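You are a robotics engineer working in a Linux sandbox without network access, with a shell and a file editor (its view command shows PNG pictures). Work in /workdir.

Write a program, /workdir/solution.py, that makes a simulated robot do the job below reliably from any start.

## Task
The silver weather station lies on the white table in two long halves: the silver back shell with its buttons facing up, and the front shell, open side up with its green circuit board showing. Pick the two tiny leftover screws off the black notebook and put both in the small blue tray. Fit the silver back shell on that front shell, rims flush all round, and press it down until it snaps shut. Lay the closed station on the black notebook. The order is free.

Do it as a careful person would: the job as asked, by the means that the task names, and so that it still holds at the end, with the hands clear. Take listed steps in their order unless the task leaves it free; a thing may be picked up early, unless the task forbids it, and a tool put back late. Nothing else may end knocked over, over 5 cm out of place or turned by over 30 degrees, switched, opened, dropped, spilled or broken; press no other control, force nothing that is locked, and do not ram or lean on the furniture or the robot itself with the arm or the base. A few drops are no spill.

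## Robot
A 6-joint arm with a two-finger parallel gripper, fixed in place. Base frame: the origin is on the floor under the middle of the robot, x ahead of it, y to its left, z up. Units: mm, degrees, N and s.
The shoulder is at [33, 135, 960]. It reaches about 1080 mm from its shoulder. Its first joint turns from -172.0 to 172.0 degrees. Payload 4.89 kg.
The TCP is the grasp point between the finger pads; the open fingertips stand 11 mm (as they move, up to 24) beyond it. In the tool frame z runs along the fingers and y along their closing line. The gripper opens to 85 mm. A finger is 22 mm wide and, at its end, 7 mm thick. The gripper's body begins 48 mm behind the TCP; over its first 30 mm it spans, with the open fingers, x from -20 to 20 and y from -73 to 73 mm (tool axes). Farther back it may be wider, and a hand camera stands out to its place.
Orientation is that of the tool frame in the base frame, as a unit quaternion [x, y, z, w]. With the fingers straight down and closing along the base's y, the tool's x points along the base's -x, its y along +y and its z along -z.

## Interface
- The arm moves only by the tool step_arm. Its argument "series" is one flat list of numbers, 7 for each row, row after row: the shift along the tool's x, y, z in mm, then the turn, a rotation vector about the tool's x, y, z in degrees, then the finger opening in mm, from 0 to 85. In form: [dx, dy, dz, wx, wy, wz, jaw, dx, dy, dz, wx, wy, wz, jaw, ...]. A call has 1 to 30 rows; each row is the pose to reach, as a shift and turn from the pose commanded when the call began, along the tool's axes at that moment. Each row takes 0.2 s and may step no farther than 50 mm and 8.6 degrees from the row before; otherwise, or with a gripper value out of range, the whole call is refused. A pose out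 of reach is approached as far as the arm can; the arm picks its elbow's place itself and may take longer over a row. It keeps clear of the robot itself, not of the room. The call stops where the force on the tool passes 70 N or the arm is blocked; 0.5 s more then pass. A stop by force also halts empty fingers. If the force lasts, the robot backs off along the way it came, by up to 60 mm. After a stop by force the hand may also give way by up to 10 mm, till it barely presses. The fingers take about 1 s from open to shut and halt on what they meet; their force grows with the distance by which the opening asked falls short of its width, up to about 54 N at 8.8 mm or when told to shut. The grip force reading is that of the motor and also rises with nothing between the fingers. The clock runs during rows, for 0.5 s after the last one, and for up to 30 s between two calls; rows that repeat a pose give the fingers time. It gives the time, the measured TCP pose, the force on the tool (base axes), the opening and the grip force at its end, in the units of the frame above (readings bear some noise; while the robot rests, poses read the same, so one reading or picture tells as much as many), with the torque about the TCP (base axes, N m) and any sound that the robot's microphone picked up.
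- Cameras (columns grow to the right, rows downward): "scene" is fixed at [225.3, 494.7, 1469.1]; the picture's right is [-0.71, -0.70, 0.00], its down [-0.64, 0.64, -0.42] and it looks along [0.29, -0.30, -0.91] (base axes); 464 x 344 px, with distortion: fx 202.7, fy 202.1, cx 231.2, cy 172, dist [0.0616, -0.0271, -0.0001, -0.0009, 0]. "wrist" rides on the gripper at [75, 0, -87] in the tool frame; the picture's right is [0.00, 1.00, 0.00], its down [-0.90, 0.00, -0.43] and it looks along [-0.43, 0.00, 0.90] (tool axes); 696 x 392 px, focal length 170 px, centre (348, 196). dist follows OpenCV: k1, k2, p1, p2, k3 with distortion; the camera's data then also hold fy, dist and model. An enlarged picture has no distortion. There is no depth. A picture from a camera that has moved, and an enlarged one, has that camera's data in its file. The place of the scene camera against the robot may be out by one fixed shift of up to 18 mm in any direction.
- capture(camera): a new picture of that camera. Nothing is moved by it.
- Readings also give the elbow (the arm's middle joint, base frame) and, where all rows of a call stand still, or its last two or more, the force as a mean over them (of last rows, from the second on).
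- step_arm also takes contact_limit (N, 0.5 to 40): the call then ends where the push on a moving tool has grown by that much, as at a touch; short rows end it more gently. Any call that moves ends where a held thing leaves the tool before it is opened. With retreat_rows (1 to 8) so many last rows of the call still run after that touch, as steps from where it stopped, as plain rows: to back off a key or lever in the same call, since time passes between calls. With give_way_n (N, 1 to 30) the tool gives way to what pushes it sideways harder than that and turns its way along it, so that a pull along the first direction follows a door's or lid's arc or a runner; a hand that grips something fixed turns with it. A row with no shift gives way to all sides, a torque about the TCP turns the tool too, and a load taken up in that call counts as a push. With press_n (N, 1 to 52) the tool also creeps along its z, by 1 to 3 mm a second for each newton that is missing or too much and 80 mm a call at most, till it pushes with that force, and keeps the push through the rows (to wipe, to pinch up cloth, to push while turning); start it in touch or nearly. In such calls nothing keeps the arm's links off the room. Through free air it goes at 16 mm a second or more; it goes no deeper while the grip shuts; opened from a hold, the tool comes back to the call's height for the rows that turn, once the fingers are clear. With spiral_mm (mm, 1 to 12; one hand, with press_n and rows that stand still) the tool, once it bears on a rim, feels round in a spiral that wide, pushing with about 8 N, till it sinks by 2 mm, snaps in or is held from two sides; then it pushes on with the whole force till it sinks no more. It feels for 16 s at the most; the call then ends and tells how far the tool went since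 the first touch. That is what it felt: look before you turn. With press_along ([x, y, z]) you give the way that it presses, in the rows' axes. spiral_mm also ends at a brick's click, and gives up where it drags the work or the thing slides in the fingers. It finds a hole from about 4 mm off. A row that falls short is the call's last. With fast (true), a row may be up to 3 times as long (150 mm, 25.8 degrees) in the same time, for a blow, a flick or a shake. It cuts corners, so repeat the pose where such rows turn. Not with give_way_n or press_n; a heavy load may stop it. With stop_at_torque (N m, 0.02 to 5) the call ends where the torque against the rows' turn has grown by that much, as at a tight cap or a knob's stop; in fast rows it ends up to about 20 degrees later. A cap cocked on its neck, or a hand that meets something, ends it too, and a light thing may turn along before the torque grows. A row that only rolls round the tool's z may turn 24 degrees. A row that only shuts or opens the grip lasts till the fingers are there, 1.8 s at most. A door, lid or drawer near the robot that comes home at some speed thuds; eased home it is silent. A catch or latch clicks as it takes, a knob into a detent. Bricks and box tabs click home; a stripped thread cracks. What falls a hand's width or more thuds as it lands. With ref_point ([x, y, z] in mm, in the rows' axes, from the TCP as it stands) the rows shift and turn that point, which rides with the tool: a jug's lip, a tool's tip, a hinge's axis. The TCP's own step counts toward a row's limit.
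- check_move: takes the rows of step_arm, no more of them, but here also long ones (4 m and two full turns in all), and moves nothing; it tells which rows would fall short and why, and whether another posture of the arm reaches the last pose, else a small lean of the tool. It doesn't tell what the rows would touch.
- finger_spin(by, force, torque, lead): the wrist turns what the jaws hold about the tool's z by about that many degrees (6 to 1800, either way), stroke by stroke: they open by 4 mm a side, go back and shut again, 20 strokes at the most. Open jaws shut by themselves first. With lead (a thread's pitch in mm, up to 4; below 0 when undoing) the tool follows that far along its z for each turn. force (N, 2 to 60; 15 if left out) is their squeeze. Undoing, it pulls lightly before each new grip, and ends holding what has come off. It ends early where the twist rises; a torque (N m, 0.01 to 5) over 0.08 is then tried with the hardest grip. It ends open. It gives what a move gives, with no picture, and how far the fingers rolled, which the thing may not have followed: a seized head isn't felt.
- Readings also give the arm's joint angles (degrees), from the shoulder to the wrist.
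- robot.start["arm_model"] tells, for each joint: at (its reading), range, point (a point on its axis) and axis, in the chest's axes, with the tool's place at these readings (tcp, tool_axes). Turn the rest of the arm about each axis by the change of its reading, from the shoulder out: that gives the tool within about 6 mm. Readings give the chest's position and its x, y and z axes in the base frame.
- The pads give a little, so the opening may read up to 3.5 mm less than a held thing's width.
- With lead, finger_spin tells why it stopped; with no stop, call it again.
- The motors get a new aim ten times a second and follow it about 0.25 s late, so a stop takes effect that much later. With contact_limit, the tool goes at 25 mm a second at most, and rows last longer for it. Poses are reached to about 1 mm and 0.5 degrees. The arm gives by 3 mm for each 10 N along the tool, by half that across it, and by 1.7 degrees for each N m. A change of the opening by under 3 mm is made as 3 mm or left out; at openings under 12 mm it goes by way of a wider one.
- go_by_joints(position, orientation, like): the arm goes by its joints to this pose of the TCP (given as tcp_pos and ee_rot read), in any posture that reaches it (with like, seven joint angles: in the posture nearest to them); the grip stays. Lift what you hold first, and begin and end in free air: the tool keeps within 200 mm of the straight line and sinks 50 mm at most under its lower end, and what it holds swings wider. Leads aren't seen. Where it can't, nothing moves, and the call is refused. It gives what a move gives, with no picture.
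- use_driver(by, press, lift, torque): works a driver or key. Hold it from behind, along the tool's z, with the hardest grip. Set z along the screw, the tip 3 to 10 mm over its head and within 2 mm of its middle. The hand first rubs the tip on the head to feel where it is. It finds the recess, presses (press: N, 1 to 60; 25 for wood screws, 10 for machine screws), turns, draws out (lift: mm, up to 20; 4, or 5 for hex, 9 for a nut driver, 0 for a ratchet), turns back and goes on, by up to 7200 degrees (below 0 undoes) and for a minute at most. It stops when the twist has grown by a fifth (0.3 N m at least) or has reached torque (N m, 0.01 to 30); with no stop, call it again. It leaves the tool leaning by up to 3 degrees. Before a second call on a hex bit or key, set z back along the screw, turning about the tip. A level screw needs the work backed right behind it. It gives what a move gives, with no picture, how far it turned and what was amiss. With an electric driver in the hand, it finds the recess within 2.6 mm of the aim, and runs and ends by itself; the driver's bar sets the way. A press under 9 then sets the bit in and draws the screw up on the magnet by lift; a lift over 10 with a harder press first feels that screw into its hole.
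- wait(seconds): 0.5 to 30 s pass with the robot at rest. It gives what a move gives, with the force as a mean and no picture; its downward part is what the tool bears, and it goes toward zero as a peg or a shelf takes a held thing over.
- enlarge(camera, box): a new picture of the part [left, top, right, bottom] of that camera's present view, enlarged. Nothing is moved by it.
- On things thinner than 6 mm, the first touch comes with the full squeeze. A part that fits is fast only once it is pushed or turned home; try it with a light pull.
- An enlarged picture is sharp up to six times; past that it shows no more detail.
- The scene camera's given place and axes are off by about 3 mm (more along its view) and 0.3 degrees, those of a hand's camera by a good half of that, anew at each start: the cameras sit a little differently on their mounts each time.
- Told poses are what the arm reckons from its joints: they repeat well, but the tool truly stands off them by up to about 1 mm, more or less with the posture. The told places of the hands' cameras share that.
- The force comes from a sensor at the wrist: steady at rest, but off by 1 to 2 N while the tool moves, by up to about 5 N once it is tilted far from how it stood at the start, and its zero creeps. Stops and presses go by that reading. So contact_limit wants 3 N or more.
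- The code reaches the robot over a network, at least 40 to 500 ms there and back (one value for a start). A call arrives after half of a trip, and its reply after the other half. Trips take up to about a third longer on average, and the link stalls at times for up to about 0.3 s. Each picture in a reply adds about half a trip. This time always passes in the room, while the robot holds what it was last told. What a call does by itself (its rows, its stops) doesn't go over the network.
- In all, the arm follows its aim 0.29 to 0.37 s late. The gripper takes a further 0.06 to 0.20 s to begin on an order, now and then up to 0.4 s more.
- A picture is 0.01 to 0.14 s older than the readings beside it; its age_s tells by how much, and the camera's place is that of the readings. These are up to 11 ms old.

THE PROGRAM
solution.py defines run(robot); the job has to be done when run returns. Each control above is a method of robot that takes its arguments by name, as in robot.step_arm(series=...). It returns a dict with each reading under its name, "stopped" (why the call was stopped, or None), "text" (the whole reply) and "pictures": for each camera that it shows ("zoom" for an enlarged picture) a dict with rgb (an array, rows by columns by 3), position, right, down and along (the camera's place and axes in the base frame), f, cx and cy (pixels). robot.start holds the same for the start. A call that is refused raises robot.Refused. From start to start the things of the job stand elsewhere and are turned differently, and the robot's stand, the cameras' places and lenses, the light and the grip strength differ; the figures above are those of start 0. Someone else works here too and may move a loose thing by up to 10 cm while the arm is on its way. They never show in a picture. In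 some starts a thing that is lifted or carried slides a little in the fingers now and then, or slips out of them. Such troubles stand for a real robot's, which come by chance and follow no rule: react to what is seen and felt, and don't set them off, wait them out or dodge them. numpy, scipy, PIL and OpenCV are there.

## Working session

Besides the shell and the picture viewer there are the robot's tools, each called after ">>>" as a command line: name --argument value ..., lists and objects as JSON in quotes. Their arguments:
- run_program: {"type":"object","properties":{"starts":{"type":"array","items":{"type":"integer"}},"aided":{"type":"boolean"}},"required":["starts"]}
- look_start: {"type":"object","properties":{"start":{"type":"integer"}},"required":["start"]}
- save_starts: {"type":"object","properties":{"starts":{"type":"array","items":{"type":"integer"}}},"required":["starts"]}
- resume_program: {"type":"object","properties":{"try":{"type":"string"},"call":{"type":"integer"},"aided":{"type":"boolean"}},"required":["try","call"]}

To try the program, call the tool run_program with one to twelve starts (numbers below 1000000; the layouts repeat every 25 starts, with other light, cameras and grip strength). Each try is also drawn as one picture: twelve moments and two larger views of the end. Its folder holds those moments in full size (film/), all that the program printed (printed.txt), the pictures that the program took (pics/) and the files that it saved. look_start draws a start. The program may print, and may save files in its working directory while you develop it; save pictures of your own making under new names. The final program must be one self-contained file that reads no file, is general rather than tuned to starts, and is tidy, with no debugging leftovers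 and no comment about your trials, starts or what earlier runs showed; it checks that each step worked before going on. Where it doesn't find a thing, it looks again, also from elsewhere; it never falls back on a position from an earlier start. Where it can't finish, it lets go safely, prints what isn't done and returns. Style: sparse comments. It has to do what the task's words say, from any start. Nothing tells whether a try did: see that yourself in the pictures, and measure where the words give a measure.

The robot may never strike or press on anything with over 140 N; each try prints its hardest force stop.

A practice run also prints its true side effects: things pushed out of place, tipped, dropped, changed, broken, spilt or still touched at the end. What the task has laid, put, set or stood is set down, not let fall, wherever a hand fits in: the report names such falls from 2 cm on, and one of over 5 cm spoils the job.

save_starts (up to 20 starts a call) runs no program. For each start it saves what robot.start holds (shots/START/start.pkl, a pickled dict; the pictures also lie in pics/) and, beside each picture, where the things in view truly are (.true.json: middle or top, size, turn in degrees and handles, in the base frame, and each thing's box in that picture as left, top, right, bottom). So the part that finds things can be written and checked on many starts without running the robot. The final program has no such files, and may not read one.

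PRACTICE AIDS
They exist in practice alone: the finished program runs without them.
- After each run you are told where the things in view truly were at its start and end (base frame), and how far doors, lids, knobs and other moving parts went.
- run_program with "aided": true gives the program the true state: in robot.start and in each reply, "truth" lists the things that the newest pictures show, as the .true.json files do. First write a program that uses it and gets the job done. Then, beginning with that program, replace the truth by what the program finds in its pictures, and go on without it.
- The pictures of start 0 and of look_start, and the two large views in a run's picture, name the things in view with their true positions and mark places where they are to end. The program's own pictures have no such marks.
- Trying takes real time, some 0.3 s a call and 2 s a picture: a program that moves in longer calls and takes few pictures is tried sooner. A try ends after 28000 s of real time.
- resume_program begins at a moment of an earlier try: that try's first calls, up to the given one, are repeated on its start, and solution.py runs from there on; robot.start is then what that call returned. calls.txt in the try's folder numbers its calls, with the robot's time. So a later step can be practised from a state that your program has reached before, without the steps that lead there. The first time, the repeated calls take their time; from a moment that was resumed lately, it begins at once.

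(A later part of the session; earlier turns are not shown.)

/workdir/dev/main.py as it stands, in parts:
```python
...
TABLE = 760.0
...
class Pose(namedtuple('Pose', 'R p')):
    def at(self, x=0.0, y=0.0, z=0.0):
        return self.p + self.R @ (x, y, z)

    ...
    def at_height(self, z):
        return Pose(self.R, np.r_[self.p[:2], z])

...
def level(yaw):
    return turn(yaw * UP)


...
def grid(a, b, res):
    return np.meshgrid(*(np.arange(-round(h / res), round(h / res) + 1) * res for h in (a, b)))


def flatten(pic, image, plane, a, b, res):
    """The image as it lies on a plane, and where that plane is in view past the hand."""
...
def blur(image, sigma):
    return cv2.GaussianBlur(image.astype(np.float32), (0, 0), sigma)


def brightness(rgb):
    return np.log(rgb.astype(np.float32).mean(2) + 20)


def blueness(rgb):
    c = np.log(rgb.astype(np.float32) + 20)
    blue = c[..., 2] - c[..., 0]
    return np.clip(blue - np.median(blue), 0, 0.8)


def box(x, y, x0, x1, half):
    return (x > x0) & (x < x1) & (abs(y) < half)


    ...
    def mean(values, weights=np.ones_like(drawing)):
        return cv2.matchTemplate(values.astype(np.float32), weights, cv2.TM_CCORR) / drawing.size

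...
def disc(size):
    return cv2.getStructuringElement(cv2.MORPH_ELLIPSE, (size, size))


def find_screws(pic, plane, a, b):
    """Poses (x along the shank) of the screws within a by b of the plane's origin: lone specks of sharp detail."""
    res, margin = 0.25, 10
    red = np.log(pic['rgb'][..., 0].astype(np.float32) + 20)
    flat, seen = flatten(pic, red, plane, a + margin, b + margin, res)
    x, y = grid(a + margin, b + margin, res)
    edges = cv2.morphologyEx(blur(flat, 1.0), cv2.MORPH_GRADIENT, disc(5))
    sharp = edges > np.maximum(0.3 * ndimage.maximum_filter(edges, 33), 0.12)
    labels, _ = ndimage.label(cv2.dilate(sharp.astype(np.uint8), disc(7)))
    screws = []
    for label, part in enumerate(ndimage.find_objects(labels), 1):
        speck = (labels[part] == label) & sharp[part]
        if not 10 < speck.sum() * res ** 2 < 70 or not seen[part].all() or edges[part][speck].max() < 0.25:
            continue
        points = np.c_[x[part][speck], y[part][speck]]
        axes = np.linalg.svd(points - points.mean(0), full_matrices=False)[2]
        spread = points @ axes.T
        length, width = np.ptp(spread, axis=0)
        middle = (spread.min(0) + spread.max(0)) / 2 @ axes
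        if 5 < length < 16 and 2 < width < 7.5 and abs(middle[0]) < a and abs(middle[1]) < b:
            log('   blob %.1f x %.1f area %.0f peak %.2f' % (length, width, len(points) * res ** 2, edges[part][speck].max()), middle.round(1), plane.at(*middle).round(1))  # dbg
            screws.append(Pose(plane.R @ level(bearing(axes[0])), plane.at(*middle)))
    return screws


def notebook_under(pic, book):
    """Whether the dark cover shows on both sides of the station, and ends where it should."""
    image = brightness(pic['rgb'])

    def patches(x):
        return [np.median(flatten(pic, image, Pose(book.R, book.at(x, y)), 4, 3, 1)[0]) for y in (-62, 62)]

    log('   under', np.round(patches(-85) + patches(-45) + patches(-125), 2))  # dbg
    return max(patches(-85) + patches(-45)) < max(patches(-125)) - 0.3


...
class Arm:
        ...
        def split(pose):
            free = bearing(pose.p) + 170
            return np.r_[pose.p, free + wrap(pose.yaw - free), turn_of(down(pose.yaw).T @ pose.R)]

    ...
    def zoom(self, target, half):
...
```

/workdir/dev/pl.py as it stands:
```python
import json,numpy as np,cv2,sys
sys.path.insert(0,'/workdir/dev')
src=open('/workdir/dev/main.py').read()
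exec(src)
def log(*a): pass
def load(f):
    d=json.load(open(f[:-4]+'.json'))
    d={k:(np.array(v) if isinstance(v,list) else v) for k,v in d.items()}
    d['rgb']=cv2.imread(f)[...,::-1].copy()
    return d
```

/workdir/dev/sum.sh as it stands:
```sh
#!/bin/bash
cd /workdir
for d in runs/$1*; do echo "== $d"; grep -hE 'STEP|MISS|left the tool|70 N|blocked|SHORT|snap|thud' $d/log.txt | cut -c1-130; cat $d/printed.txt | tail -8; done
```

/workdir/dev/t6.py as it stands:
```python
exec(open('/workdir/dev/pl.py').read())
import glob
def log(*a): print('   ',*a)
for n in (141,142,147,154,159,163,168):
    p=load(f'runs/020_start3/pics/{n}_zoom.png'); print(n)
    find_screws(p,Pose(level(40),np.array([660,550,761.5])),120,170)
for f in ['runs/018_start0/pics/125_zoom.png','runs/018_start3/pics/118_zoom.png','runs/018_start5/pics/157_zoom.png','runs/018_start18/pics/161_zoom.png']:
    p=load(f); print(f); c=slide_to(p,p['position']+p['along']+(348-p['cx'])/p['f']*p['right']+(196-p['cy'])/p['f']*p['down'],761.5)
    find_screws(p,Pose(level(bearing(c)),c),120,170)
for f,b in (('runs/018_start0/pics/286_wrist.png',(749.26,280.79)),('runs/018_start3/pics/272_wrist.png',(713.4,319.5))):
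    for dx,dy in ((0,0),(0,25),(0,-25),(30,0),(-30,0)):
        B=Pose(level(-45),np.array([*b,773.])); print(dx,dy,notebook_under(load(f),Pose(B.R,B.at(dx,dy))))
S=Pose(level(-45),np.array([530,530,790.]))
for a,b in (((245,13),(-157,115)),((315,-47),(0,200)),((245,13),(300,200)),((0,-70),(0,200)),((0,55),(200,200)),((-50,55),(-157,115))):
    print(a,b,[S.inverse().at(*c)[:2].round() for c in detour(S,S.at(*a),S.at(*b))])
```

>>> run_program --starts '[3,4,6,7,8,9]'

```text
start 3: the program ran to its end; ended at 216 s after 170 calls; force stops 0; side effects: none; picture: runs/022_start3/film.png
truly, at the start (base frame, mm): screw tray middle [569.0, 701.0, 768.0], turned -22.0 degrees; silver weather station middle [530.0, 530.0, 767.0], turned -45.0 degrees; notebook middle [714.0, 318.0, 766.0], turned 45.0 degrees
truly, at the end (base frame, mm): screw tray middle [569.0, 701.0, 768.0], turned -22.0 degrees; silver weather station middle [712.0, 319.0, 780.0], turned -45.0 degrees; notebook middle [714.0, 318.0, 766.0], turned 45.0 degrees; silver station back shell middle [712.0, 319.0, 794.0], turned -45.0 degrees; silver station unit button middle [748.0, 292.0, 802.0], slid to -0.0 (shut 0.0, open 1.0); silver station hour button middle [739.0, 283.0, 802.0], slid to -0.0 (shut 0.0, open 1.0); silver station channel button middle [756.0, 300.0, 802.0], slid to -0.0 (shut 0.0, open 1.0); silver station alarm button middle [731.0, 275.0, 802.0], slid to -0.0 (shut 0.0, open 1.0); silver station battery cover middle [661.0, 369.0, 804.0], turned -45.0 degrees; stand cord middle [829.0, 536.0, 765.0]; charger second slot spring middle [930.0, 509.0, 783.0], slid to -0.0 (shut 0.0, open 2.0); charger start button middle [996.0, 451.0, 788.0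], slid to -0.0 (shut 0.0, open 1.0); charger first slot spring middle [948.0, 530.0, 783.0], slid to -0.0 (shut 0.0, open 2.0); battery charger middle [979.0, 484.0, 773.0], turned -41.0 degrees
truly, parts that move: silver station alarm button slides from 0 (shut) to 1 (open) mm: -0 at the start, -0 to -0 on the way, -0 at the end; silver station hour button slides from 0 (shut) to 1 (open) mm: -0 at the start, -0 to -0 on the way, -0 at the end; silver station unit button slides from 0 (shut) to 1 (open) mm: -0 at the start, -0 to -0 on the way, -0 at the end; silver station talk button slides from 0 (shut) to 1 (open) mm: -0 at the start, -0 to -0 on the way, -0 at the end; silver station channel button slides from 0 (shut) to 1 (open) mm: -0 at the start, -0 to -0 on the way, -0 at the end; charger start button slides from 0 (shut) to 1 (open) mm: -0 at the start, -0 to -0 on the way, -0 at the end; sensor channel switch slides from 0 (shut) to 16 (open) mm: 0 at the start, 0 to 0 on the way, 0 at the end; charger second slot spring slides from 0 (shut) to 2 (open) mm: -0 at the start, -0 to -0 on the way, -0 at the end

start 4: the program ran to its end; ended at 201 s after 165 calls; force stops 0; side effects: none; picture: runs/022_start4/film.png
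truly, at the start (base frame, mm): screw tray middle [618.0, 677.0, 768.0], turned -54.0 degrees; silver weather station middle [601.0, 531.0, 767.0], turned -45.0 degrees; notebook middle [785.0, 319.0, 766.0], turned 45.0 degrees
truly, at the end (base frame, mm): screw tray middle [618.0, 677.0, 768.0], turned -54.0 degrees; silver weather station middle [781.0, 321.0, 780.0], turned -45.0 degrees; notebook middle [785.0, 318.0, 766.0], turned 45.0 degrees; silver station back shell middle [781.0, 321.0, 794.0], turned -45.0 degrees; silver station unit button middle [817.0, 293.0, 802.0], slid to -0.0 (shut 0.0, open 1.0); silver station hour button middle [809.0, 285.0, 802.0], slid to -0.0 (shut 0.0, open 1.0); silver station channel button middle [826.0, 302.0, 802.0], slid to -0.0 (shut 0.0, open 1.0); silver station alarm button middle [800.0, 276.0, 802.0], slid to -0.0 (shut 0.0, open 1.0); silver station battery cover middle [731.0, 372.0, 804.0], turned -45.0 degrees; stand cord middle [900.0, 536.0, 765.0]; charger second slot spring middle [1000.0, 510.0, 783.0], slid to -0.0 (shut 0.0, open 2.0); charger start button middle [1066.0, 452.0, 788.0], slid to -0.0 (shut 0.0, open 1.0); charger first slot spring middle [1018.0, 530.0, 783.0], slid to -0.0 (shut 0.0, open 2.0); battery charger middle [1050.0, 485.0, 773.0], turned -41.0 degrees; stand adapter plug middle [1225.0, 232.0, 890.0], turned -135.0 degrees
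truly, parts that move: silver station alarm button slides from 0 (shut) to 1 (open) mm: -0 at the start, -0 to -0 on the way, -0 at the end; silver station hour button slides from 0 (shut) to 1 (open) mm: -0 at the start, -0 to -0 on the way, -0 at the end; silver station unit button slides from 0 (shut) to 1 (open) mm: -0 at the start, -0 to -0 on the way, -0 at the end; silver station channel button slides from 0 (shut) to 1 (open) mm: -0 at the start, -0 to -0 on the way, -0 at the end; silver station talk button slides from 0 (shut) to 1 (open) mm: -0 at the start, -0 to -0 on the way, -0 at the end; tester button slides from 0 (shut) to 1 (open) mm: -0 at the start, -0 to -0 on the way, -0 at the end; sensor channel switch slides from 0 (shut) to 16 (open) mm: 0 at the start, 0 to 0 on the way, 0 at the end; charger second slot spring slides from 0 (shut) to 2 (open) mm: -0 at the start, -0 to -0 on the way, -0 at the end

start 6: the program ran to its end; ended at 219 s after 171 calls; force stops 0; side effects: none; picture: runs/022_start6/film.png
truly, at the start (base frame, mm): screw tray middle [555.0, 777.0, 768.0], turned 55.0 degrees; silver weather station middle [566.0, 566.0, 767.0], turned -45.0 degrees; notebook middle [750.0, 354.0, 766.0], turned 45.0 degrees; silver station battery cover middle [303.0, 829.0, 779.0], turned -45.0 degrees; silver station back shell middle [354.0, 778.0, 770.0], turned -45.0 degrees
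truly, at the end (base frame, mm): screw tray middle [555.0, 777.0, 768.0], turned 55.0 degrees; silver weather station middle [750.0, 350.0, 780.0], turned -45.0 degrees; notebook middle [750.0, 354.0, 766.0], turned 45.0 degrees; silver station back shell middle [750.0, 350.0, 794.0], turned -45.0 degrees; silver station unit button middle [786.0, 322.0, 802.0], slid to -0.0 (shut 0.0, open 1.0); silver station hour button middle [777.0, 314.0, 802.0], slid to -0.0 (shut 0.0, open 1.0); silver station battery cover middle [700.0, 401.0, 804.0], turned -45.0 degrees; silver station channel button middle [794.0, 331.0, 802.0], slid to -0.0 (shut 0.0, open 1.0); silver station alarm button middle [769.0, 305.0, 802.0], slid to -0.0 (shut 0.0, open 1.0); stand cord middle [865.0, 571.0, 765.0]; charger second slot spring middle [965.0, 545.0, 783.0], slid to -0.0 (shut 0.0, open 2.0); charger start button middle [1031.0, 487.0, 788.0], slid to -0.0 (shut 0.0, open 1.0); charger first slot spring middle [983.0, 565.0, 783.0], slid to -0.0 (shut 0.0, open 2.0); battery charger middle [1015.0, 520.0, 773.0], turned -41.0 degrees
truly, parts that move: silver station alarm button slides from 0 (shut) to 1 (open) mm: -0 at the start, -0 to -0 on the way, -0 at the end; silver station hour button slides from 0 (shut) to 1 (open) mm: -0 at the start, -0 to -0 on the way, -0 at the end; silver station talk button slides from 0 (shut) to 1 (open) mm: -0 at the start, -0 to -0 on the way, -0 at the end; tester button slides from 0 (shut) to 1 (open) mm: -0 at the start, -0 to -0 on the way, -0 at the end; silver station unit button slides from 0 (shut) to 1 (open) mm: -0 at the start, -0 to -0 on the way, -0 at the end; silver station channel button slides from 0 (shut) to 1 (open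) mm: -0 at the start, -0 to -0 on the way, -0 at the end; battery tester slot spring slides from 0 (shut) to 2 (open) mm: -0 at the start, -0 to -0 on the way, -0 at the end; charger first slot spring slides from 0 (shut) to 2 (open) mm: -0 at the start, -0 to -0 on the way, -0 at the end

start 7: the program ran to its end; ended at 194 s after 169 calls; force stops 0; side effects: none; picture: runs/022_start7/film.png
truly, at the start (base frame, mm): screw tray middle [709.0, 570.0, 768.0], turned -118.0 degrees; silver weather station middle [530.0, 530.0, 767.0], turned -45.0 degrees; notebook middle [714.0, 318.0, 766.0], turned 45.0 degrees; silver station back shell middle [318.0, 743.0, 770.0], turned -45.0 degrees
truly, at the end (base frame, mm): screw tray middle [709.0, 570.0, 768.0], turned -118.0 degrees; silver weather station middle [713.0, 318.0, 780.0], turned -45.0 degrees; notebook middle [714.0, 318.0, 766.0], turned 45.0 degrees; silver station back shell middle [713.0, 318.0, 794.0], turned -45.0 degrees; silver station unit button middle [749.0, 290.0, 802.0], slid to -0.0 (shut 0.0, open 1.0); silver station hour button middle [741.0, 282.0, 802.0], slid to -0.0 (shut 0.0, open 1.0); silver station channel button middle [758.0, 298.0, 802.0], slid to -0.0 (shut 0.0, open 1.0); silver station alarm button middle [732.0, 273.0, 802.0], slid to -0.0 (shut 0.0, open 1.0); silver station battery cover middle [663.0, 368.0, 804.0], turned -45.0 degrees; stand cord middle [829.0, 536.0, 765.0]; charger second slot spring middle [930.0, 509.0, 783.0], slid to -0.0 (shut 0.0, open 2.0); charger start button middle [996.0, 451.0, 788.0], slid to -0.0 (shut 0.0, open 1.0); charger first slot spring middle [948.0, 530.0, 783.0], slid to -0.0 (shut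 0.0, open 2.0); battery charger middle [979.0, 484.0, 773.0], turned -41.0 degrees; stand adapter plug middle [1155.0, 231.0, 890.0], turned -135.0 degrees
truly, parts that move: silver station alarm button slides from 0 (shut) to 1 (open) mm: -0 at the start, -0 to -0 on the way, -0 at the end; silver station talk button slides from 0 (shut) to 1 (open) mm: -0 at the start, -0 to -0 on the way, -0 at the end; tester button slides from 0 (shut) to 1 (open) mm: -0 at the start, -0 to -0 on the way, -0 at the end; battery tester slot spring slides from 0 (shut) to 2 (open) mm: -0 at the start, -0 to -0 on the way, -0 at the end; silver station hour button slides from 0 (shut) to 1 (open) mm: -0 at the start, -0 to -0 on the way, -0 at the end; silver station unit button slides from 0 (shut) to 1 (open) mm: -0 at the start, -0 to -0 on the way, -0 at the end; silver station channel button slides from 0 (shut) to 1 (open) mm: -0 at the start, -0 to -0 on the way, -0 at the end; charger start button slides from 0 (shut) to 1 (open) mm: -0 at the start, -0 to -0 on the way, -0 at the end

start 8: the program ran to its end; ended at 230 s after 171 calls; force stops 0; side effects: none; picture: runs/022_start8/film.png
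truly, at the start (base frame, mm): screw tray middle [813.0, 581.0, 768.0], turned 27.0 degrees; silver weather station middle [495.0, 495.0, 767.0], turned -45.0 degrees; notebook middle [679.0, 283.0, 766.0], turned 45.0 degrees; silver station back shell middle [283.0, 707.0, 770.0], turned -45.0 degrees; silver station battery cover middle [232.0, 758.0, 779.0], turned -45.0 degrees; cross-head screwdriver middle [378.0, 866.0, 769.0], turned -25.0 degrees
truly, at the end (base frame, mm): case screw middle [810.0, 574.0, 766.0], turned 131.0 degrees; screw tray middle [813.0, 582.0, 768.0], turned 27.0 degrees; silver weather station middle [681.0, 280.0, 780.0], turned -45.0 degrees; notebook middle [679.0, 283.0, 766.0], turned 45.0 degrees; silver station back shell middle [681.0, 280.0, 794.0], turned -45.0 degrees; silver station hour button middle [708.0, 244.0, 802.0], slid to -0.0 (shut 0.0, open 1.0); silver station unit button middle [717.0, 253.0, 802.0], slid to -0.0 (shut 0.0, open 1.0); silver station alarm button middle [700.0, 236.0, 802.0], slid to -0.0 (shut 0.0, open 1.0); silver station channel button middle [725.0, 261.0, 802.0], slid to -0.0 (shut 0.0, open 1.0); silver station battery cover middle [630.0, 331.0, 804.0], turned -45.0 degrees; stand cord middle [794.0, 501.0, 765.0]; charger second slot spring middle [895.0, 474.0, 783.0], slid to -0.0 (shut 0.0, open 2.0); charger start button middle [960.0, 416.0, 788.0], slid to -0.0 (shut 0.0, open 1.0); charger first slot spring middle [912.0, 494.0, 783.0], slid to -0.0 (shut 0.0, open 2.0); battery charger middle [944.0, 449.0, 773.0], turned -41.0 degrees; stand adapter plug middle [1119.0, 196.0, 890.0], turned -135.0 degrees
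truly, parts that move: silver station channel button slides from 0 (shut) to 1 (open) mm: -0 at the start, -0 to -0 on the way, -0 at the end; silver station alarm button slides from 0 (shut) to 1 (open) mm: -0 at the start, -0 to -0 on the way, -0 at the end; silver station hour button slides from 0 (shut) to 1 (open) mm: -0 at the start, -0 to -0 on the way, -0 at the end; silver station talk button slides from 0 (shut) to 1 (open) mm: -0 at the start, -0 to -0 on the way, -0 at the end; tester button slides from 0 (shut) to 1 (open) mm: -0 at the start, -0 to -0 on the way, -0 at the end; silver station unit button slides from 0 (shut) to 1 (open) mm: -0 at the start, -0 to -0 on the way, -0 at the end; battery tester slot spring slides from 0 (shut) to 2 (open) mm: -0 at the start, -0 to -0 on the way, -0 at the end; charger start button slides from 0 (shut) to 1 (open) mm: -0 at the start, -0 to -0 on the way, -0 at the end

start 9: the program ran to its end; ended at 437 s after 503 calls; force stops 0; side effects: none; picture: runs/022_start9/film.png
truly, at the start (base frame, mm): screw tray middle [827.0, 656.0, 770.0], turned -70.0 degrees; silver weather station middle [565.0, 566.0, 767.0], turned -45.0 degrees; notebook middle [749.0, 354.0, 766.0], turned 45.0 degrees
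truly, at the end (base frame, mm): case screw middle [863.0, 648.0, 766.0], turned -150.0 degrees; screw tray middle [828.0, 657.0, 770.0], turned -70.0 degrees; case screw middle [860.0, 647.0, 766.0], turned 13.0 degrees; silver weather station middle [751.0, 354.0, 780.0], turned -45.0 degrees; notebook middle [751.0, 354.0, 766.0], turned 45.0 degrees; silver station back shell middle [751.0, 354.0, 794.0], turned -45.0 degrees; silver station hour button middle [779.0, 318.0, 802.0], slid to -0.0 (shut 0.0, open 1.0); silver station unit button middle [787.0, 327.0, 802.0], slid to -0.0 (shut 0.0, open 1.0); silver station alarm button middle [770.0, 310.0, 802.0], slid to -0.0 (shut 0.0, open 1.0); silver station channel button middle [796.0, 335.0, 802.0], slid to -0.0 (shut 0.0, open 1.0); silver station battery cover middle [701.0, 405.0, 804.0], turned -45.0 degrees; stand cord middle [865.0, 572.0, 765.0]; charger second slot spring middle [965.0, 545.0, 783.0], slid to -0.0 (shut 0.0, open 2.0); charger start button middle [1031.0, 487.0, 788.0], slid to -0.0 (shut 0.0, open 1.0); charger first slot spring middle [983.0, 566.0, 783.0], slid to -0.0 (shut 0.0, open 2.0); battery charger middle [1014.0, 520.0, 773.0], turned -41.0 degrees
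truly, parts that move: silver station alarm button slides from 0 (shut) to 1 (open) mm: -0 at the start, -0 to -0 on the way, -0 at the end; silver station talk button slides from 0 (shut) to 1 (open) mm: -0 at the start, -0 to -0 on the way, -0 at the end; tester button slides from 0 (shut) to 1 (open) mm: -0 at the start, -0 to -0 on the way, -0 at the end; silver station hour button slides from 0 (shut) to 1 (open) mm: -0 at the start, -0 to -0 on the way, -0 at the end; silver station unit button slides from 0 (shut) to 1 (open) mm: -0 at the start, -0 to -0 on the way, -0 at the end; silver station channel button slides from 0 (shut) to 1 (open) mm: -0 at the start, -0 to -0 on the way, -0 at the end; charger start button slides from 0 (shut) to 1 (open) mm: -0 at the start, -0 to -0 on the way, -0 at the end; charger second slot spring slides from 0 (shut) to 2 (open) mm: -0 at the start, -0 to -0 on the way, -0 at the end
clear_screws: a screw is missing
clear_screws: a screw is missing
clear_screws: a screw is missing
clear_screws: a screw is missing
clear_screws: a screw is missing
Not done: putting both screws in the tray
```

```bash
cd /workdir && dev/sum.sh 022
```

```text
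== runs/022_start3
STEP close_station
     > 61.9 [532.2, 531.4, 814.6] [-10.1, -5.0, 44.7] 0.0 32.7 {'press_n': 45}  snap 
STEP clear_screws
STEP lay_station
== runs/022_start4
STEP close_station
     > 60.5 [603.5, 529.7, 814.5] [-6.4, -4.5, 29.8] 0.0 51.4 {'press_n': 30}  snap 
STEP clear_screws
STEP lay_station
== runs/022_start6
STEP close_station
     > 65.5 [563.0, 567.5, 814.1] [-5.8, -6.8, 29.2] 0.0 35.2 {'press_n': 30}  snap 
STEP clear_screws
STEP lay_station
== runs/022_start7
STEP close_station
     > 54.6 [532.0, 531.6, 815.7] [-6.8, -5.3, 30.1] 0.0 44.0 {'press_n': 30}  snap 
STEP clear_screws
     > 122.1 [666.8, 318.4, 799.6] [0.0, -0.1, 2.4] 2.1 7.3 {} stopped in row 1: the held thing left the tool; the commanded pose 
MISS
STEP lay_station
== runs/022_start8
STEP close_station
     > 71.8 [494.0, 495.8, 814.8] [-8.6, -4.8, 38.4] 0.0 43.6 {'press_n': 38}  snap 
STEP clear_screws
STEP lay_station
== runs/022_start9
STEP close_station
     > 60.4 [566.4, 564.9, 814.3] [-6.5, -5.5, 30.4] 0.0 43.4 {'press_n': 30}  snap 
STEP clear_screws
     > 137.6 [700.9, 354.5, 798.3] [0.8, -0.5, 0.8] 2.1 0.0 {} stopped in row 4: the held thing left the tool; the commanded pose 
MISS
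STEP clear_screws
STEP clear_screws
STEP clear_screws
STEP clear_screws
STEP lay_station
clear_screws: a screw is missing
clear_screws: a screw is missing
clear_screws: a screw is missing
clear_screws: a screw is missing
clear_screws: a screw is missing
Not done: putting both screws in the tray
```

```bash
cd /workdir && grep -v '     >' runs/022_start9/log.txt | cut -c1-150 | sed -n 24,80p; grep -n 'screw \[' -A16 runs/022_start9/log.txt | grep '>' | cut -c1-140 | head -60
```

```text
   fit back 9 9 0.33 [565.59 565.32 790.44] ypr[-44.8    0.17   0.17]
   misfit [[-0.86, 0.42, 20.57], [-0.86, 0.66, 19.92]]
   fit back 9 9 0.33 [565.92 565.15 789.22] ypr[-44.8    0.19   0.14]
   misfit [[-0.5, 0.53, 19.4], [-0.5, 0.79, 18.65]]
STEP clear_screws
find tray
   spot tray [0.92, 0.86, 0.83, 0.77] [824.14 657.14 770.  ] ypr[110.   0.   0.]
   spot tray [0.96, 0.84, 0.79, 0.7] [828.27 657.47 770.  ] ypr[110.   0.   0.]
   spot tray [0.95, 0.82, 0.78, 0.68] [829.21 657.81 770.  ] ypr[110.   0.   0.]
find notebook
   spot notebook [0.93, 0.65, 0.59, 0.52] [748.13 352.79 773.  ] ypr[135.   0.   0.]
   spot notebook [0.91, 0.65, 0.56, 0.49] [750.25 352.31 773.  ] ypr[135.   0.   0.]
   blob 9.8 x 4.4 area 32 peak 0.78 [-34.4 -27.2] [793.8 347.2 774.5]
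   blob 9.6 x 4.3 area 27 peak 1.06 [35.1 32.7] [702.4 354.  774.5]
   blob 9.5 x 3.6 area 22 peak 1.53 [ 0.5 -0.1] [793.5 346.9 774.5]
   screw [793.49 346.87 774.5 ] ypr[59.52  0.    0.  ]
   spot tray [0.86, 0.77, 0.77, 0.65] [827.33 660.37 770.  ] ypr[107.   0.   0.]
find tray
   spot tray [0.96, 0.83, 0.8, 0.69] [827.93 658.41 770.  ] ypr[110.   0.   0.]
   spot tray [0.95, 0.82, 0.78, 0.68] [829.84 658.99 770.  ] ypr[110.   0.   0.]
   spot tray [0.93, 0.84, 0.78, 0.7] [832.   656.61 770.  ] ypr[111.   0.   0.]
find notebook
   spot notebook [0.93, 0.65, 0.59, 0.53] [748.13 353.02 773.  ] ypr[135.   0.   0.]
   spot notebook [0.9, 0.64, 0.57, 0.49] [750.24 352.53 773.  ] ypr[135.   0.   0.]
   blob 9.9 x 4.5 area 29 peak 1.02 [35.  32.6] [702.5 354.2 774.5]
   blob 9.3 x 3.8 area 22 peak 1.57 [ 0.6 -0.3] [701.9 353.9 774.5]
   screw [701.92 353.87 774.5 ] ypr[59.86  0.    0.  ]
MISS
   blob 9.6 x 3.8 area 24 peak 1.33 [-2.6 -8.5] [696.3 360.7 774.5]
   screw [696.26 360.7  774.5 ] ypr[28.26  0.    0.  ]
   blob 9.0 x 3.8 area 24 peak 1.29 [-0.3  0.4] [696.7 360.5 774.5]
   screw [696.7  360.48 774.5 ] ypr[-148.09    0.      0.  ]
   spot tray [0.86, 0.78, 0.77, 0.68] [829.18 662.04 770.  ] ypr[106.   0.   0.]
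find tray
   spot tray [0.96, 0.83, 0.8, 0.69] [829.16 658.88 770.  ] ypr[110.   0.   0.]
   spot tray [0.95, 0.82, 0.78, 0.67] [830.09 659.22 770.  ] ypr[110.   0.   0.]
   spot tray [0.93, 0.83, 0.78, 0.69] [832.25 656.84 770.  ] ypr[111.   0.   0.]
find notebook
   spot notebook [0.93, 0.65, 0.59, 0.53] [749.54 351.82 773.  ] ypr[135.   0.   0.]
   spot notebook [0.9, 0.64, 0.57, 0.5] [751.54 352.64 773.  ] ypr[135.   0.   0.]
   spot notebook [0.88, 0.64, 0.55, 0.51] [752.25 353.35 773.  ] ypr[135.   0.   0.]
stray search [752. 353. 773.]
stray search [892. 353. 773.]
stray search [822. 475. 773.]
stray search [682. 475. 773.]
   blob 7.0 x 6.7 area 26 peak 1.66 [-56.9  54.2] [604.6 486.6 761.5]
   blob 7.0 x 6.7 area 28 peak 1.58 [ 7.7 66.1] [650.8 533.2 761.5]
stray search [612. 353. 773.]
   blob 7.0 x 6.6 area 30 peak 1.43 [ 80.6 131. ] [616.6 507.1 761.5]
stray search [682. 232. 773.]
   blob 11.7 x 3.4 area 11 peak 0.25 [-11.8 -45.1] [685.6 185.6 761.5]
stray search [822. 232. 773.]
   blob 6.6 x 4.1 area 18 peak 0.78 [-57.5  24.3] [760.3 239.9 761.5]
   blob 8.4 x 4.9 area 19 peak 0.72 [-61.4  32.6] [754.3 246.8 761.5]
stray search [832. 657. 770.]
STEP clear_screws
find tray
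73-     > 90.6 [793.3, 348.4, 800.9] [0.0, 0.0, -0.3] 18.5 0.1 {'contact_limit': 8}   
74-     > 92.8 [793.3, 348.7, 796.6] [0.4, 0.2, -0.2] 18.5 0.1 {'contact_limit': 3} stopped in row 8: the force on the tool changed by as mu
75-     > 95.0 [793.3, 348.7, 796.7] [0.2, 0.3, -0.6] 3.1 49.3 {}   
76-     > 96.5 [793.2, 348.5, 803.6] [0.0, -0.4, -0.9] 3.1 48.6 {}   
77-     > 97.8 [793.3, 348.6, 809.8] [0.6, -0.7, -1.1] 3.1 48.7 {}   
78-     > 102.3 [824.2, 639.3, 811.7] [-0.2, 0.0, -0.2] 3.1 49.5 {}   
80-     > 106.8 [825.0, 638.9, 791.5] [0.4, 0.0, 0.7] 3.1 49.2 {'contact_limit': 3} stopped in row 17: the force on the tool changed by as m
81-     > 107.7 [824.8, 639.1, 792.4] [0.5, -0.1, -0.4] 3.1 49.2 {}   
82-     > 109.2 [824.8, 639.1, 792.5] [0.0, 0.0, 0.1] 14.0 0.0 {}   
83-     > 111.1 [824.9, 638.9, 855.7] [0.2, 0.8, -0.7] 14.0 0.1 {}   
85-     > 113.2 [775.6, 615.4, 942.7] [0.1, 0.3, -0.4] 85.3 0.0 {}   
87-     > 115.8 [811.9, 645.9, 884.8] [-0.8, 0.0, 0.4] 85.3 0.0 {}   
101-     > 133.1 [700.2, 354.4, 801.1] [-0.2, 0.0, -0.4] 17.9 0.1 {'contact_limit': 8}   
102-     > 135.3 [700.4, 354.5, 796.7] [0.1, -0.4, -0.1] 17.9 0.0 {'contact_limit': 3} stopped in row 8: the force on the tool changed by as
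103-     > 137.6 [700.9, 354.5, 798.3] [0.8, -0.5, 0.8] 2.1 0.0 {} stopped in row 4: the held thing left the tool; the commanded pose is now
104-     > 139.2 [700.7, 354.3, 805.0] [0.0, -0.5, -0.9] 2.1 0.0 {}   
106-     > 141.4 [707.1, 361.7, 818.2] [-0.8, -0.4, -0.8] 17.9 0.1 {'contact_limit': 8}   
109-     > 142.7 [706.7, 361.7, 855.1] [-0.1, 0.1, -1.0] 17.9 0.1 {}   
110-     > 144.2 [704.1, 364.9, 855.3] [0.4, -0.1, -0.9] 17.9 0.0 {}   
111-     > 147.1 [704.2, 364.7, 818.5] [0.0, -0.5, 0.1] 17.9 0.1 {'contact_limit': 8}   
114-     > 149.2 [696.5, 361.0, 801.4] [0.0, -0.6, -0.1] 17.9 0.1 {'contact_limit': 8}   
115-     > 151.4 [696.4, 361.0, 796.8] [0.0, -0.6, 0.4] 17.9 0.2 {'contact_limit': 3} stopped in row 8: the force on the tool changed by as 
116-     > 153.3 [696.4, 361.0, 796.8] [-0.4, -0.2, 0.4] 3.1 48.2 {}   
117-     > 154.8 [696.3, 361.0, 803.4] [-0.6, -0.8, -1.1] 3.1 48.9 {}   
118-     > 156.1 [696.4, 360.8, 809.3] [0.2, -0.6, -0.9] 3.1 49.8 {}   
119-     > 160.8 [826.8, 637.7, 812.2] [0.8, 0.1, -0.3] 3.1 49.3 {}   
121-     > 165.2 [826.7, 637.6, 792.0] [1.0, 1.2, 1.7] 3.1 48.6 {'contact_limit': 3} stopped in row 17: the force on the tool changed by as 
122-     > 166.1 [826.8, 637.5, 792.7] [0.6, 1.0, 0.1] 3.1 48.6 {}   
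123-     > 167.6 [826.9, 638.4, 792.8] [0.2, 0.3, -0.9] 14.0 0.1 {}   
124-     > 169.5 [826.6, 638.1, 854.3] [1.2, 0.1, -0.9] 14.0 0.0 {}   
126-     > 171.6 [778.7, 614.4, 941.9] [0.6, 0.3, -0.6] 85.3 0.0 {}   
128-     > 174.2 [813.4, 645.8, 884.3] [-0.2, 0.6, -0.5] 85.3 0.1 {}   
```

```bash
cd /workdir && cat > dev/pick.py <<'EOF'
# montage of a run's zoom pictures of one kind: hover / tray / book
import sys,glob,json,cv2,numpy as np
kind=sys.argv[1]; lim=int(sys.argv[2]); I=[]
H={'hover':58,'tray':80,'book':150}[kind]
for pre in sys.argv[3:]:
  for d in sorted(glob.glob(f'runs/{pre}')):
    f0=json.load(open(d+'/pics/000_wrist.json'))['f']; n=0
    fs=[f for f in sorted(glob.glob(d+'/pics/*zoom.png')) if abs(348*f0/json.load(open(f[:-4]+'.json'))['f']-H)<2.5]
    for f in (fs[:lim] if lim>0 else fs[lim:]):
        im=cv2.resize(cv2.imread(f),(464,261),interpolation=cv2.INTER_AREA); cv2.putText(im,d[5:]+' '+f[-12:-9],(5,18),0,0.55,(0,0,255),2); I.append(im)
while len(I)%4: I.append(I[0]*0)
cv2.imwrite('pics/a.png',np.vstack([np.hstack(I[i:i+4]) for i in range(0,len(I),4)]))
EOF
python3 dev/pick.py tray 4 022_start9 022_start8
```

```text
(no output)
```

View /workdir/pics/a.png

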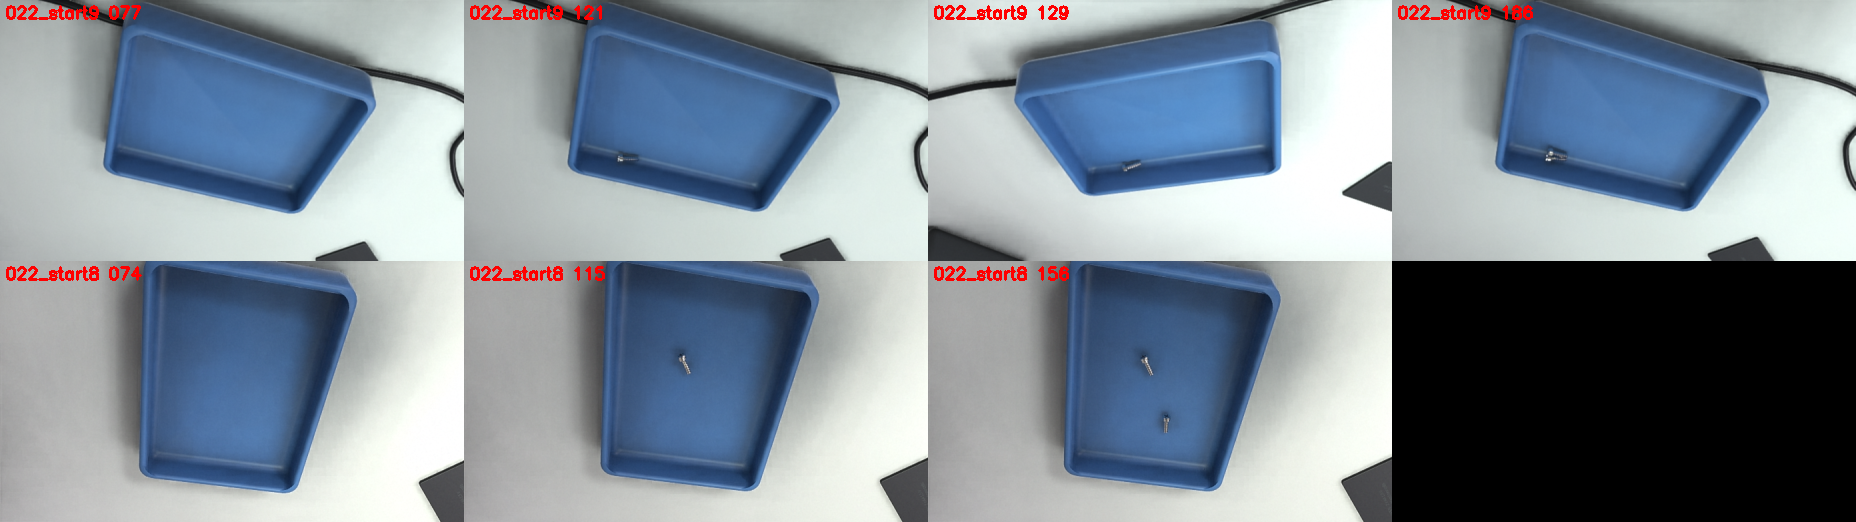

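```bash
cd /workdir && python3 - <<'EOF'
s=open('dev/main.py').read()
def rep(a,b,n=1):
    global s
    assert s.count(a)==n,(a,s.count(a))
    s=s.replace(a,b)
rep("def find_screws(pic, plane, a, b):","def find_screws(pic, plane, a, b, feature=brightness):")
rep("""    red = np.log(pic['rgb'][..., 0].astype(np.float32) + 20)
    flat, seen = flatten(pic, red, plane, a + margin, b + margin, res)
""","""    flat, seen = flatten(pic, feature(pic['rgb']), plane, a + margin, b + margin, res)
""")
open('dev/main.py','w').write(s)
EOF
cat > dev/t7.py <<'EOF'
exec(open('/workdir/dev/pl.py').read())
import glob,re
B=[]
def log(*a): B.append(a[0][8:]+str(a[1]))
I=[]
for d in sorted(glob.glob('runs/018_start*'))+sorted(glob.glob('runs/022_start*')):
    L=open(d+'/log.txt').read()
    m=re.findall(r'spot tray \[.*?\] \[(.*?)\] ypr\[ *([-\d.]+)',L)[-1]
    tray=Pose(level(float(m[1])),np.array(m[0].split(),float))
    f0=json.load(open(d+'/pics/000_wrist.json'))['f']
    fs=[f for f in sorted(glob.glob(d+'/pics/*zoom.png')) if 73<348*f0/json.load(open(f[:-4]+'.json'))['f']<83]
    for f in fs[:5]:
        p=load(f); B.clear()
        find_screws(p,tray.at_height(765),46,38,blueness); print(d[5:],f[-12:-9],B)
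    fl=flatten(p,blueness(p['rgb']),tray.at_height(765),56,48,0.25)[0]; I.append(np.clip(fl*300,0,255).astype(np.uint8))
cv2.imwrite('pics/a.png',np.vstack([np.hstack(I[i:i+4]) for i in range(0,len(I),4)]))
EOF
python3 dev/t7.py
```

```text
018_start0 078 []
018_start0 118 ['9.4 x 3.8 area 24 peak 0.64[-7.5  4.5]']
018_start0 164 ['10.5 x 3.7 area 27 peak 0.57[17.9  0.1]', '9.3 x 3.8 area 25 peak 0.58[-8.9  1.1]']
018_start0 175 ['10.5 x 3.7 area 28 peak 0.57[18.1  0. ]', '9.3 x 3.6 area 26 peak 0.58[-8.7  0.9]']
018_start0 196 ['10.5 x 3.7 area 28 peak 0.57[17.9 -0.2]', '9.8 x 3.8 area 26 peak 0.61[-9.4  0.8]']
018_start18 117 []
018_start18 161 ['10.8 x 4.0 area 29 peak 0.60[ -3.2 -10. ]']
018_start18 210 ['9.9 x 4.1 area 28 peak 0.59[-2.9 -9.8]', '9.0 x 4.3 area 27 peak 0.60[23.6  1.7]']
018_start2 222 []
018_start2 256 ['9.8 x 4.0 area 29 peak 0.55[-11.1  -1.9]']
018_start2 299 ['9.8 x 4.0 area 29 peak 0.53[-12.1  -1. ]', '10.2 x 4.3 area 30 peak 0.56[16.4  5.1]']
018_start3 111 []
018_start3 142 []
018_start3 179 ['9.5 x 4.4 area 28 peak 0.52[-8.2 -0.7]']
018_start3 199 ['9.6 x 4.3 area 30 peak 0.49[-8.  -0.7]']
018_start3 215 ['9.5 x 4.4 area 29 peak 0.49[-7.9 -0.6]']
018_start4 213 []
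018_start4 249 ['9.4 x 3.8 area 26 peak 0.57[-10.8  -1.2]']
018_start4 284 ['9.0 x 3.8 area 25 peak 0.55[-10.8  -1. ]', '9.1 x 3.8 area 26 peak 0.55[12.4 -0.6]']
018_start5 150 []
018_start5 188 ['10.2 x 4.1 area 31 peak 0.52[-15.4  -5. ]']
018_start5 199 ['10.3 x 4.0 area 31 peak 0.50[-15.2  -4.9]']
018_start5 236 []
018_start5 247 []
022_start3 076 []
022_start3 116 ['9.6 x 4.2 area 30 peak 0.47[-8.3 -3.5]']
022_start3 154 ['9.6 x 4.2 area 30 peak 0.48[-8.  -3.3]', '9.6 x 4.2 area 29 peak 0.50[17.3 -1.8]']
022_start4 070 []
022_start4 110 ['9.1 x 3.9 area 26 peak 0.57[-9.3 -0.8]']
022_start4 148 ['9.1 x 3.8 area 26 peak 0.53[12.6 -2.5]', '9.1 x 3.9 area 26 peak 0.57[-9.1 -0.8]']
022_start6 072 ['5.2 x 3.5 area 11 peak 0.25[36.  31.1]']
022_start6 114 ['9.5 x 3.8 area 28 peak 0.53[-8.5  2. ]']
022_start6 155 ['9.0 x 3.8 area 26 peak 0.54[-8.3  1.8]', '9.8 x 3.8 area 28 peak 0.51[16.4  2.5]']
022_start7 065 []
022_start7 103 ['9.7 x 3.5 area 24 peak 0.53[-11.2   1.3]']
022_start7 152 ['9.7 x 3.8 area 25 peak 0.54[-10.9   1.2]', '9.6 x 3.7 area 24 peak 0.53[14.6  4.1]']
022_start8 074 []
022_start8 115 ['9.5 x 4.0 area 27 peak 0.55[-6.6 -5.8]']
022_start8 156 ['9.4 x 3.9 area 27 peak 0.52[-6.8 -5.9]', '9.1 x 3.7 area 26 peak 0.55[18.5  5.9]']
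022_start9 077 []
022_start9 121 []
022_start9 129 ['11.4 x 6.8 area 42 peak 0.50[-19.9 -24.9]']
022_start9 186 []
022_start9 194 []
```

View /workdir/pics/a.png

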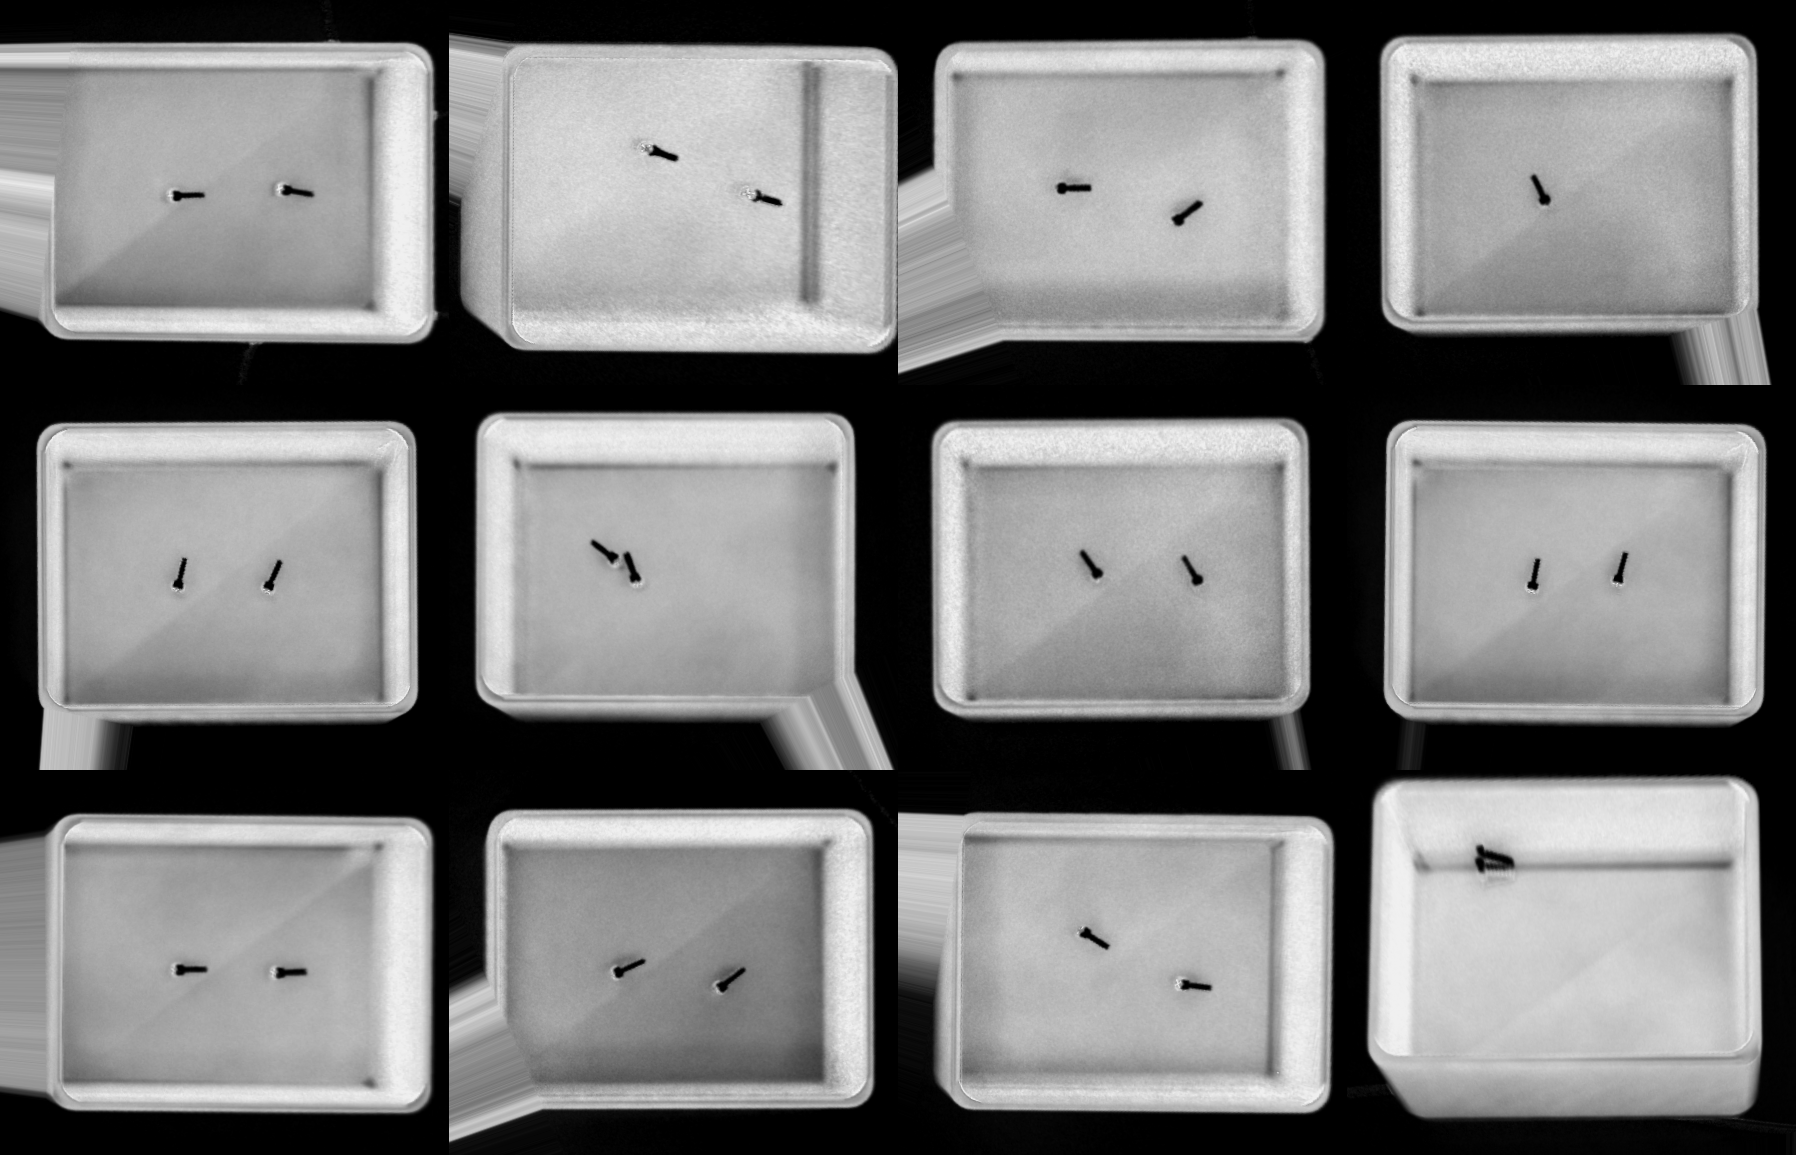

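```bash
cd /workdir && python3 - <<'EOF'
s=open('dev/main.py').read()
def rep(a,b,n=1):
    global s
    assert s.count(a)==n,(a,s.count(a))
    s=s.replace(a,b)
rep("def find_screws(pic, plane, a, b, feature=brightness):","def find_screws(pic, plane, a, b):")
rep("flatten(pic, feature(pic['rgb']), plane, a + margin","flatten(pic, brightness(pic['rgb']), plane, a + margin")
rep('''def notebook_under(''','''def tray_contents(pic, tray):
    """Where screws lie in the tray: grey islands in its blue. Two that touch give one place."""
    res, floor = 0.25, tray.at_height(TABLE + 5)
    flat, _ = flatten(pic, blueness(pic['rgb']), floor, 60, 50, res)
    x, y = grid(60, 50, res)
    blue = blur(flat, 1.0) > 0.45 * np.median(flat[box(x, y, -30, 30, 20)])
    islands = ndimage.binary_fill_holes(blue) & ~blue
    labels, count = ndimage.label(cv2.dilate(islands.astype(np.uint8), disc(5)))
    parts = [islands & (labels == label) for label in range(1, count + 1)]
    log('   islands', [(round(part.sum() * res ** 2), round(x[part].mean()), round(y[part].mean())) for part in parts])  # dbg
    return [floor.at(x[part].mean(), y[part].mean()) for part in parts if 5 < part.sum() * res ** 2 < 60]


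def notebook_under(''')
open('dev/main.py','w').write(s)
EOF
cat > dev/t7.py <<'EOF'
exec(open('/workdir/dev/pl.py').read())
import glob,re
B=[]
def log(*a): B.append(a[1])
for d in sorted(glob.glob('runs/018_start*'))+sorted(glob.glob('runs/022_start*')):
    L=open(d+'/log.txt').read()
    m=re.findall(r'spot tray \[.*?\] \[(.*?)\] ypr\[ *([-\d.]+)',L)[-1]
    tray=Pose(level(float(m[1])),np.array(m[0].split(),float))
    f0=json.load(open(d+'/pics/000_wrist.json'))['f']
    fs=[f for f in sorted(glob.glob(d+'/pics/*zoom.png')) if 73<348*f0/json.load(open(f[:-4]+'.json'))['f']<83]
    B.clear()
    for f in fs[:5]: tray_contents(load(f),tray)
    print(d[5:],B)
EOF
python3 dev/t7.py; python3 dev/t6.py | head -30
```

```text
018_start0 [[], [(11, -8, 5)], [(12, 18, 0), (11, -9, 1)], [(13, 18, 0), (12, -9, 1)], [(12, 18, 0), (11, -9, 1)]]
018_start18 [[], [(12, -3, -10)], [(12, -3, -10), (11, 23, 2)]]
018_start2 [[], [(16, -12, -2)], [(15, -13, -1), (16, 16, 5)]]
018_start3 [[], [], [(13, -8, 0)], [(14, -8, 0)], [(14, -8, 0)]]
018_start4 [[], [(11, -11, -1)], [(11, -11, 0), (12, 12, 0)]]
018_start5 [[], [(14, -15, -5)], [(14, -15, -5)], [(12, -17, -7), (14, -11, -2)], [(12, -17, -6), (14, -10, -2)]]
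022_start3 [[], [(14, -8, -3)], [(14, -8, -3), (13, 18, -1)]]
022_start4 [[], [(11, -9, 0)], [(12, 12, -2), (11, -9, 0)]]
022_start6 [[], [(13, -9, 2)], [(12, -9, 2), (13, 16, 2)]]
022_start7 [[(2, 36, 28)], [(11, -12, 2), (1, 36, 28)], [(11, -11, 1), (13, 14, 4), (0, 36, 28)]]
022_start8 [[], [(13, -7, -6)], [(13, -7, -6), (12, 18, 6)]]
022_start9 [[], [(11, -21, -26)], [(18, -20, -26), (0, 38, -24)], [(30, -19, -25)], [(41, -20, -25), (0, 38, -24)]]
141
       blob 10.3 x 3.8 area 23 peak 0.48 [ 52.1 -30.4] [719.5 560.2 761.5]
142
       blob 10.8 x 4.3 area 30 peak 0.55 [ 52.1 -30.5] [719.5 560.1 761.5]
147
       blob 9.8 x 4.2 area 25 peak 0.55 [ 52.3 -30.6] [719.7 560.2 761.5]
154
       blob 9.3 x 4.0 area 20 peak 0.82 [ 53.9 -31.6] [721.6 560.5 761.5]
159
       blob 10.6 x 4.5 area 22 peak 0.67 [ 52.  -31.5] [720.1 559.3 761.5]
163
       blob 10.7 x 5.7 area 36 peak 0.76 [ 50.1 -31.3] [718.5 558.2 761.5]
168
       blob 9.3 x 3.7 area 17 peak 0.65 [ 53.6 -33.8] [722.8 558.6 761.5]
runs/018_start0/pics/125_zoom.png
       blob 10.2 x 4.4 area 27 peak 1.17 [-46.4  17.8] [700.7 283.9 761.5]
       blob 10.1 x 5.5 area 25 peak 0.82 [-104.3   49.7] [635.2 293.3 761.5]
runs/018_start3/pics/118_zoom.png
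       blob 10.8 x 5.1 area 37 peak 0.70 [ 41.  -24.7] [761.9 315.  761.5]
       blob 10.4 x 4.6 area 31 peak 1.04 [-45.   22.4] [664.1 322.8 761.5]
runs/018_start5/pics/157_zoom.png
       blob 10.4 x 4.7 area 34 peak 0.83 [ 40.2 -26. ] [798.  348.7 761.5]
       blob 5.6 x 4.4 area 16 peak 0.99 [-81.3   2.4] [676.  322.4 761.5]
       blob 10.5 x 4.2 area 29 peak 1.18 [-44.5  22.6] [700.6 356.4 761.5]
runs/018_start18/pics/161_zoom.png
       blob 13.1 x 4.7 area 34 peak 0.52 [-14.   -9.9] [922.  580.4 761.5]
       under [4.19 4.46 4.11 4.31 5.35 5.43]
0 0 True
       under [5.18 5.38 4.99 5.32 5.05 5.47]
0 25 False
```

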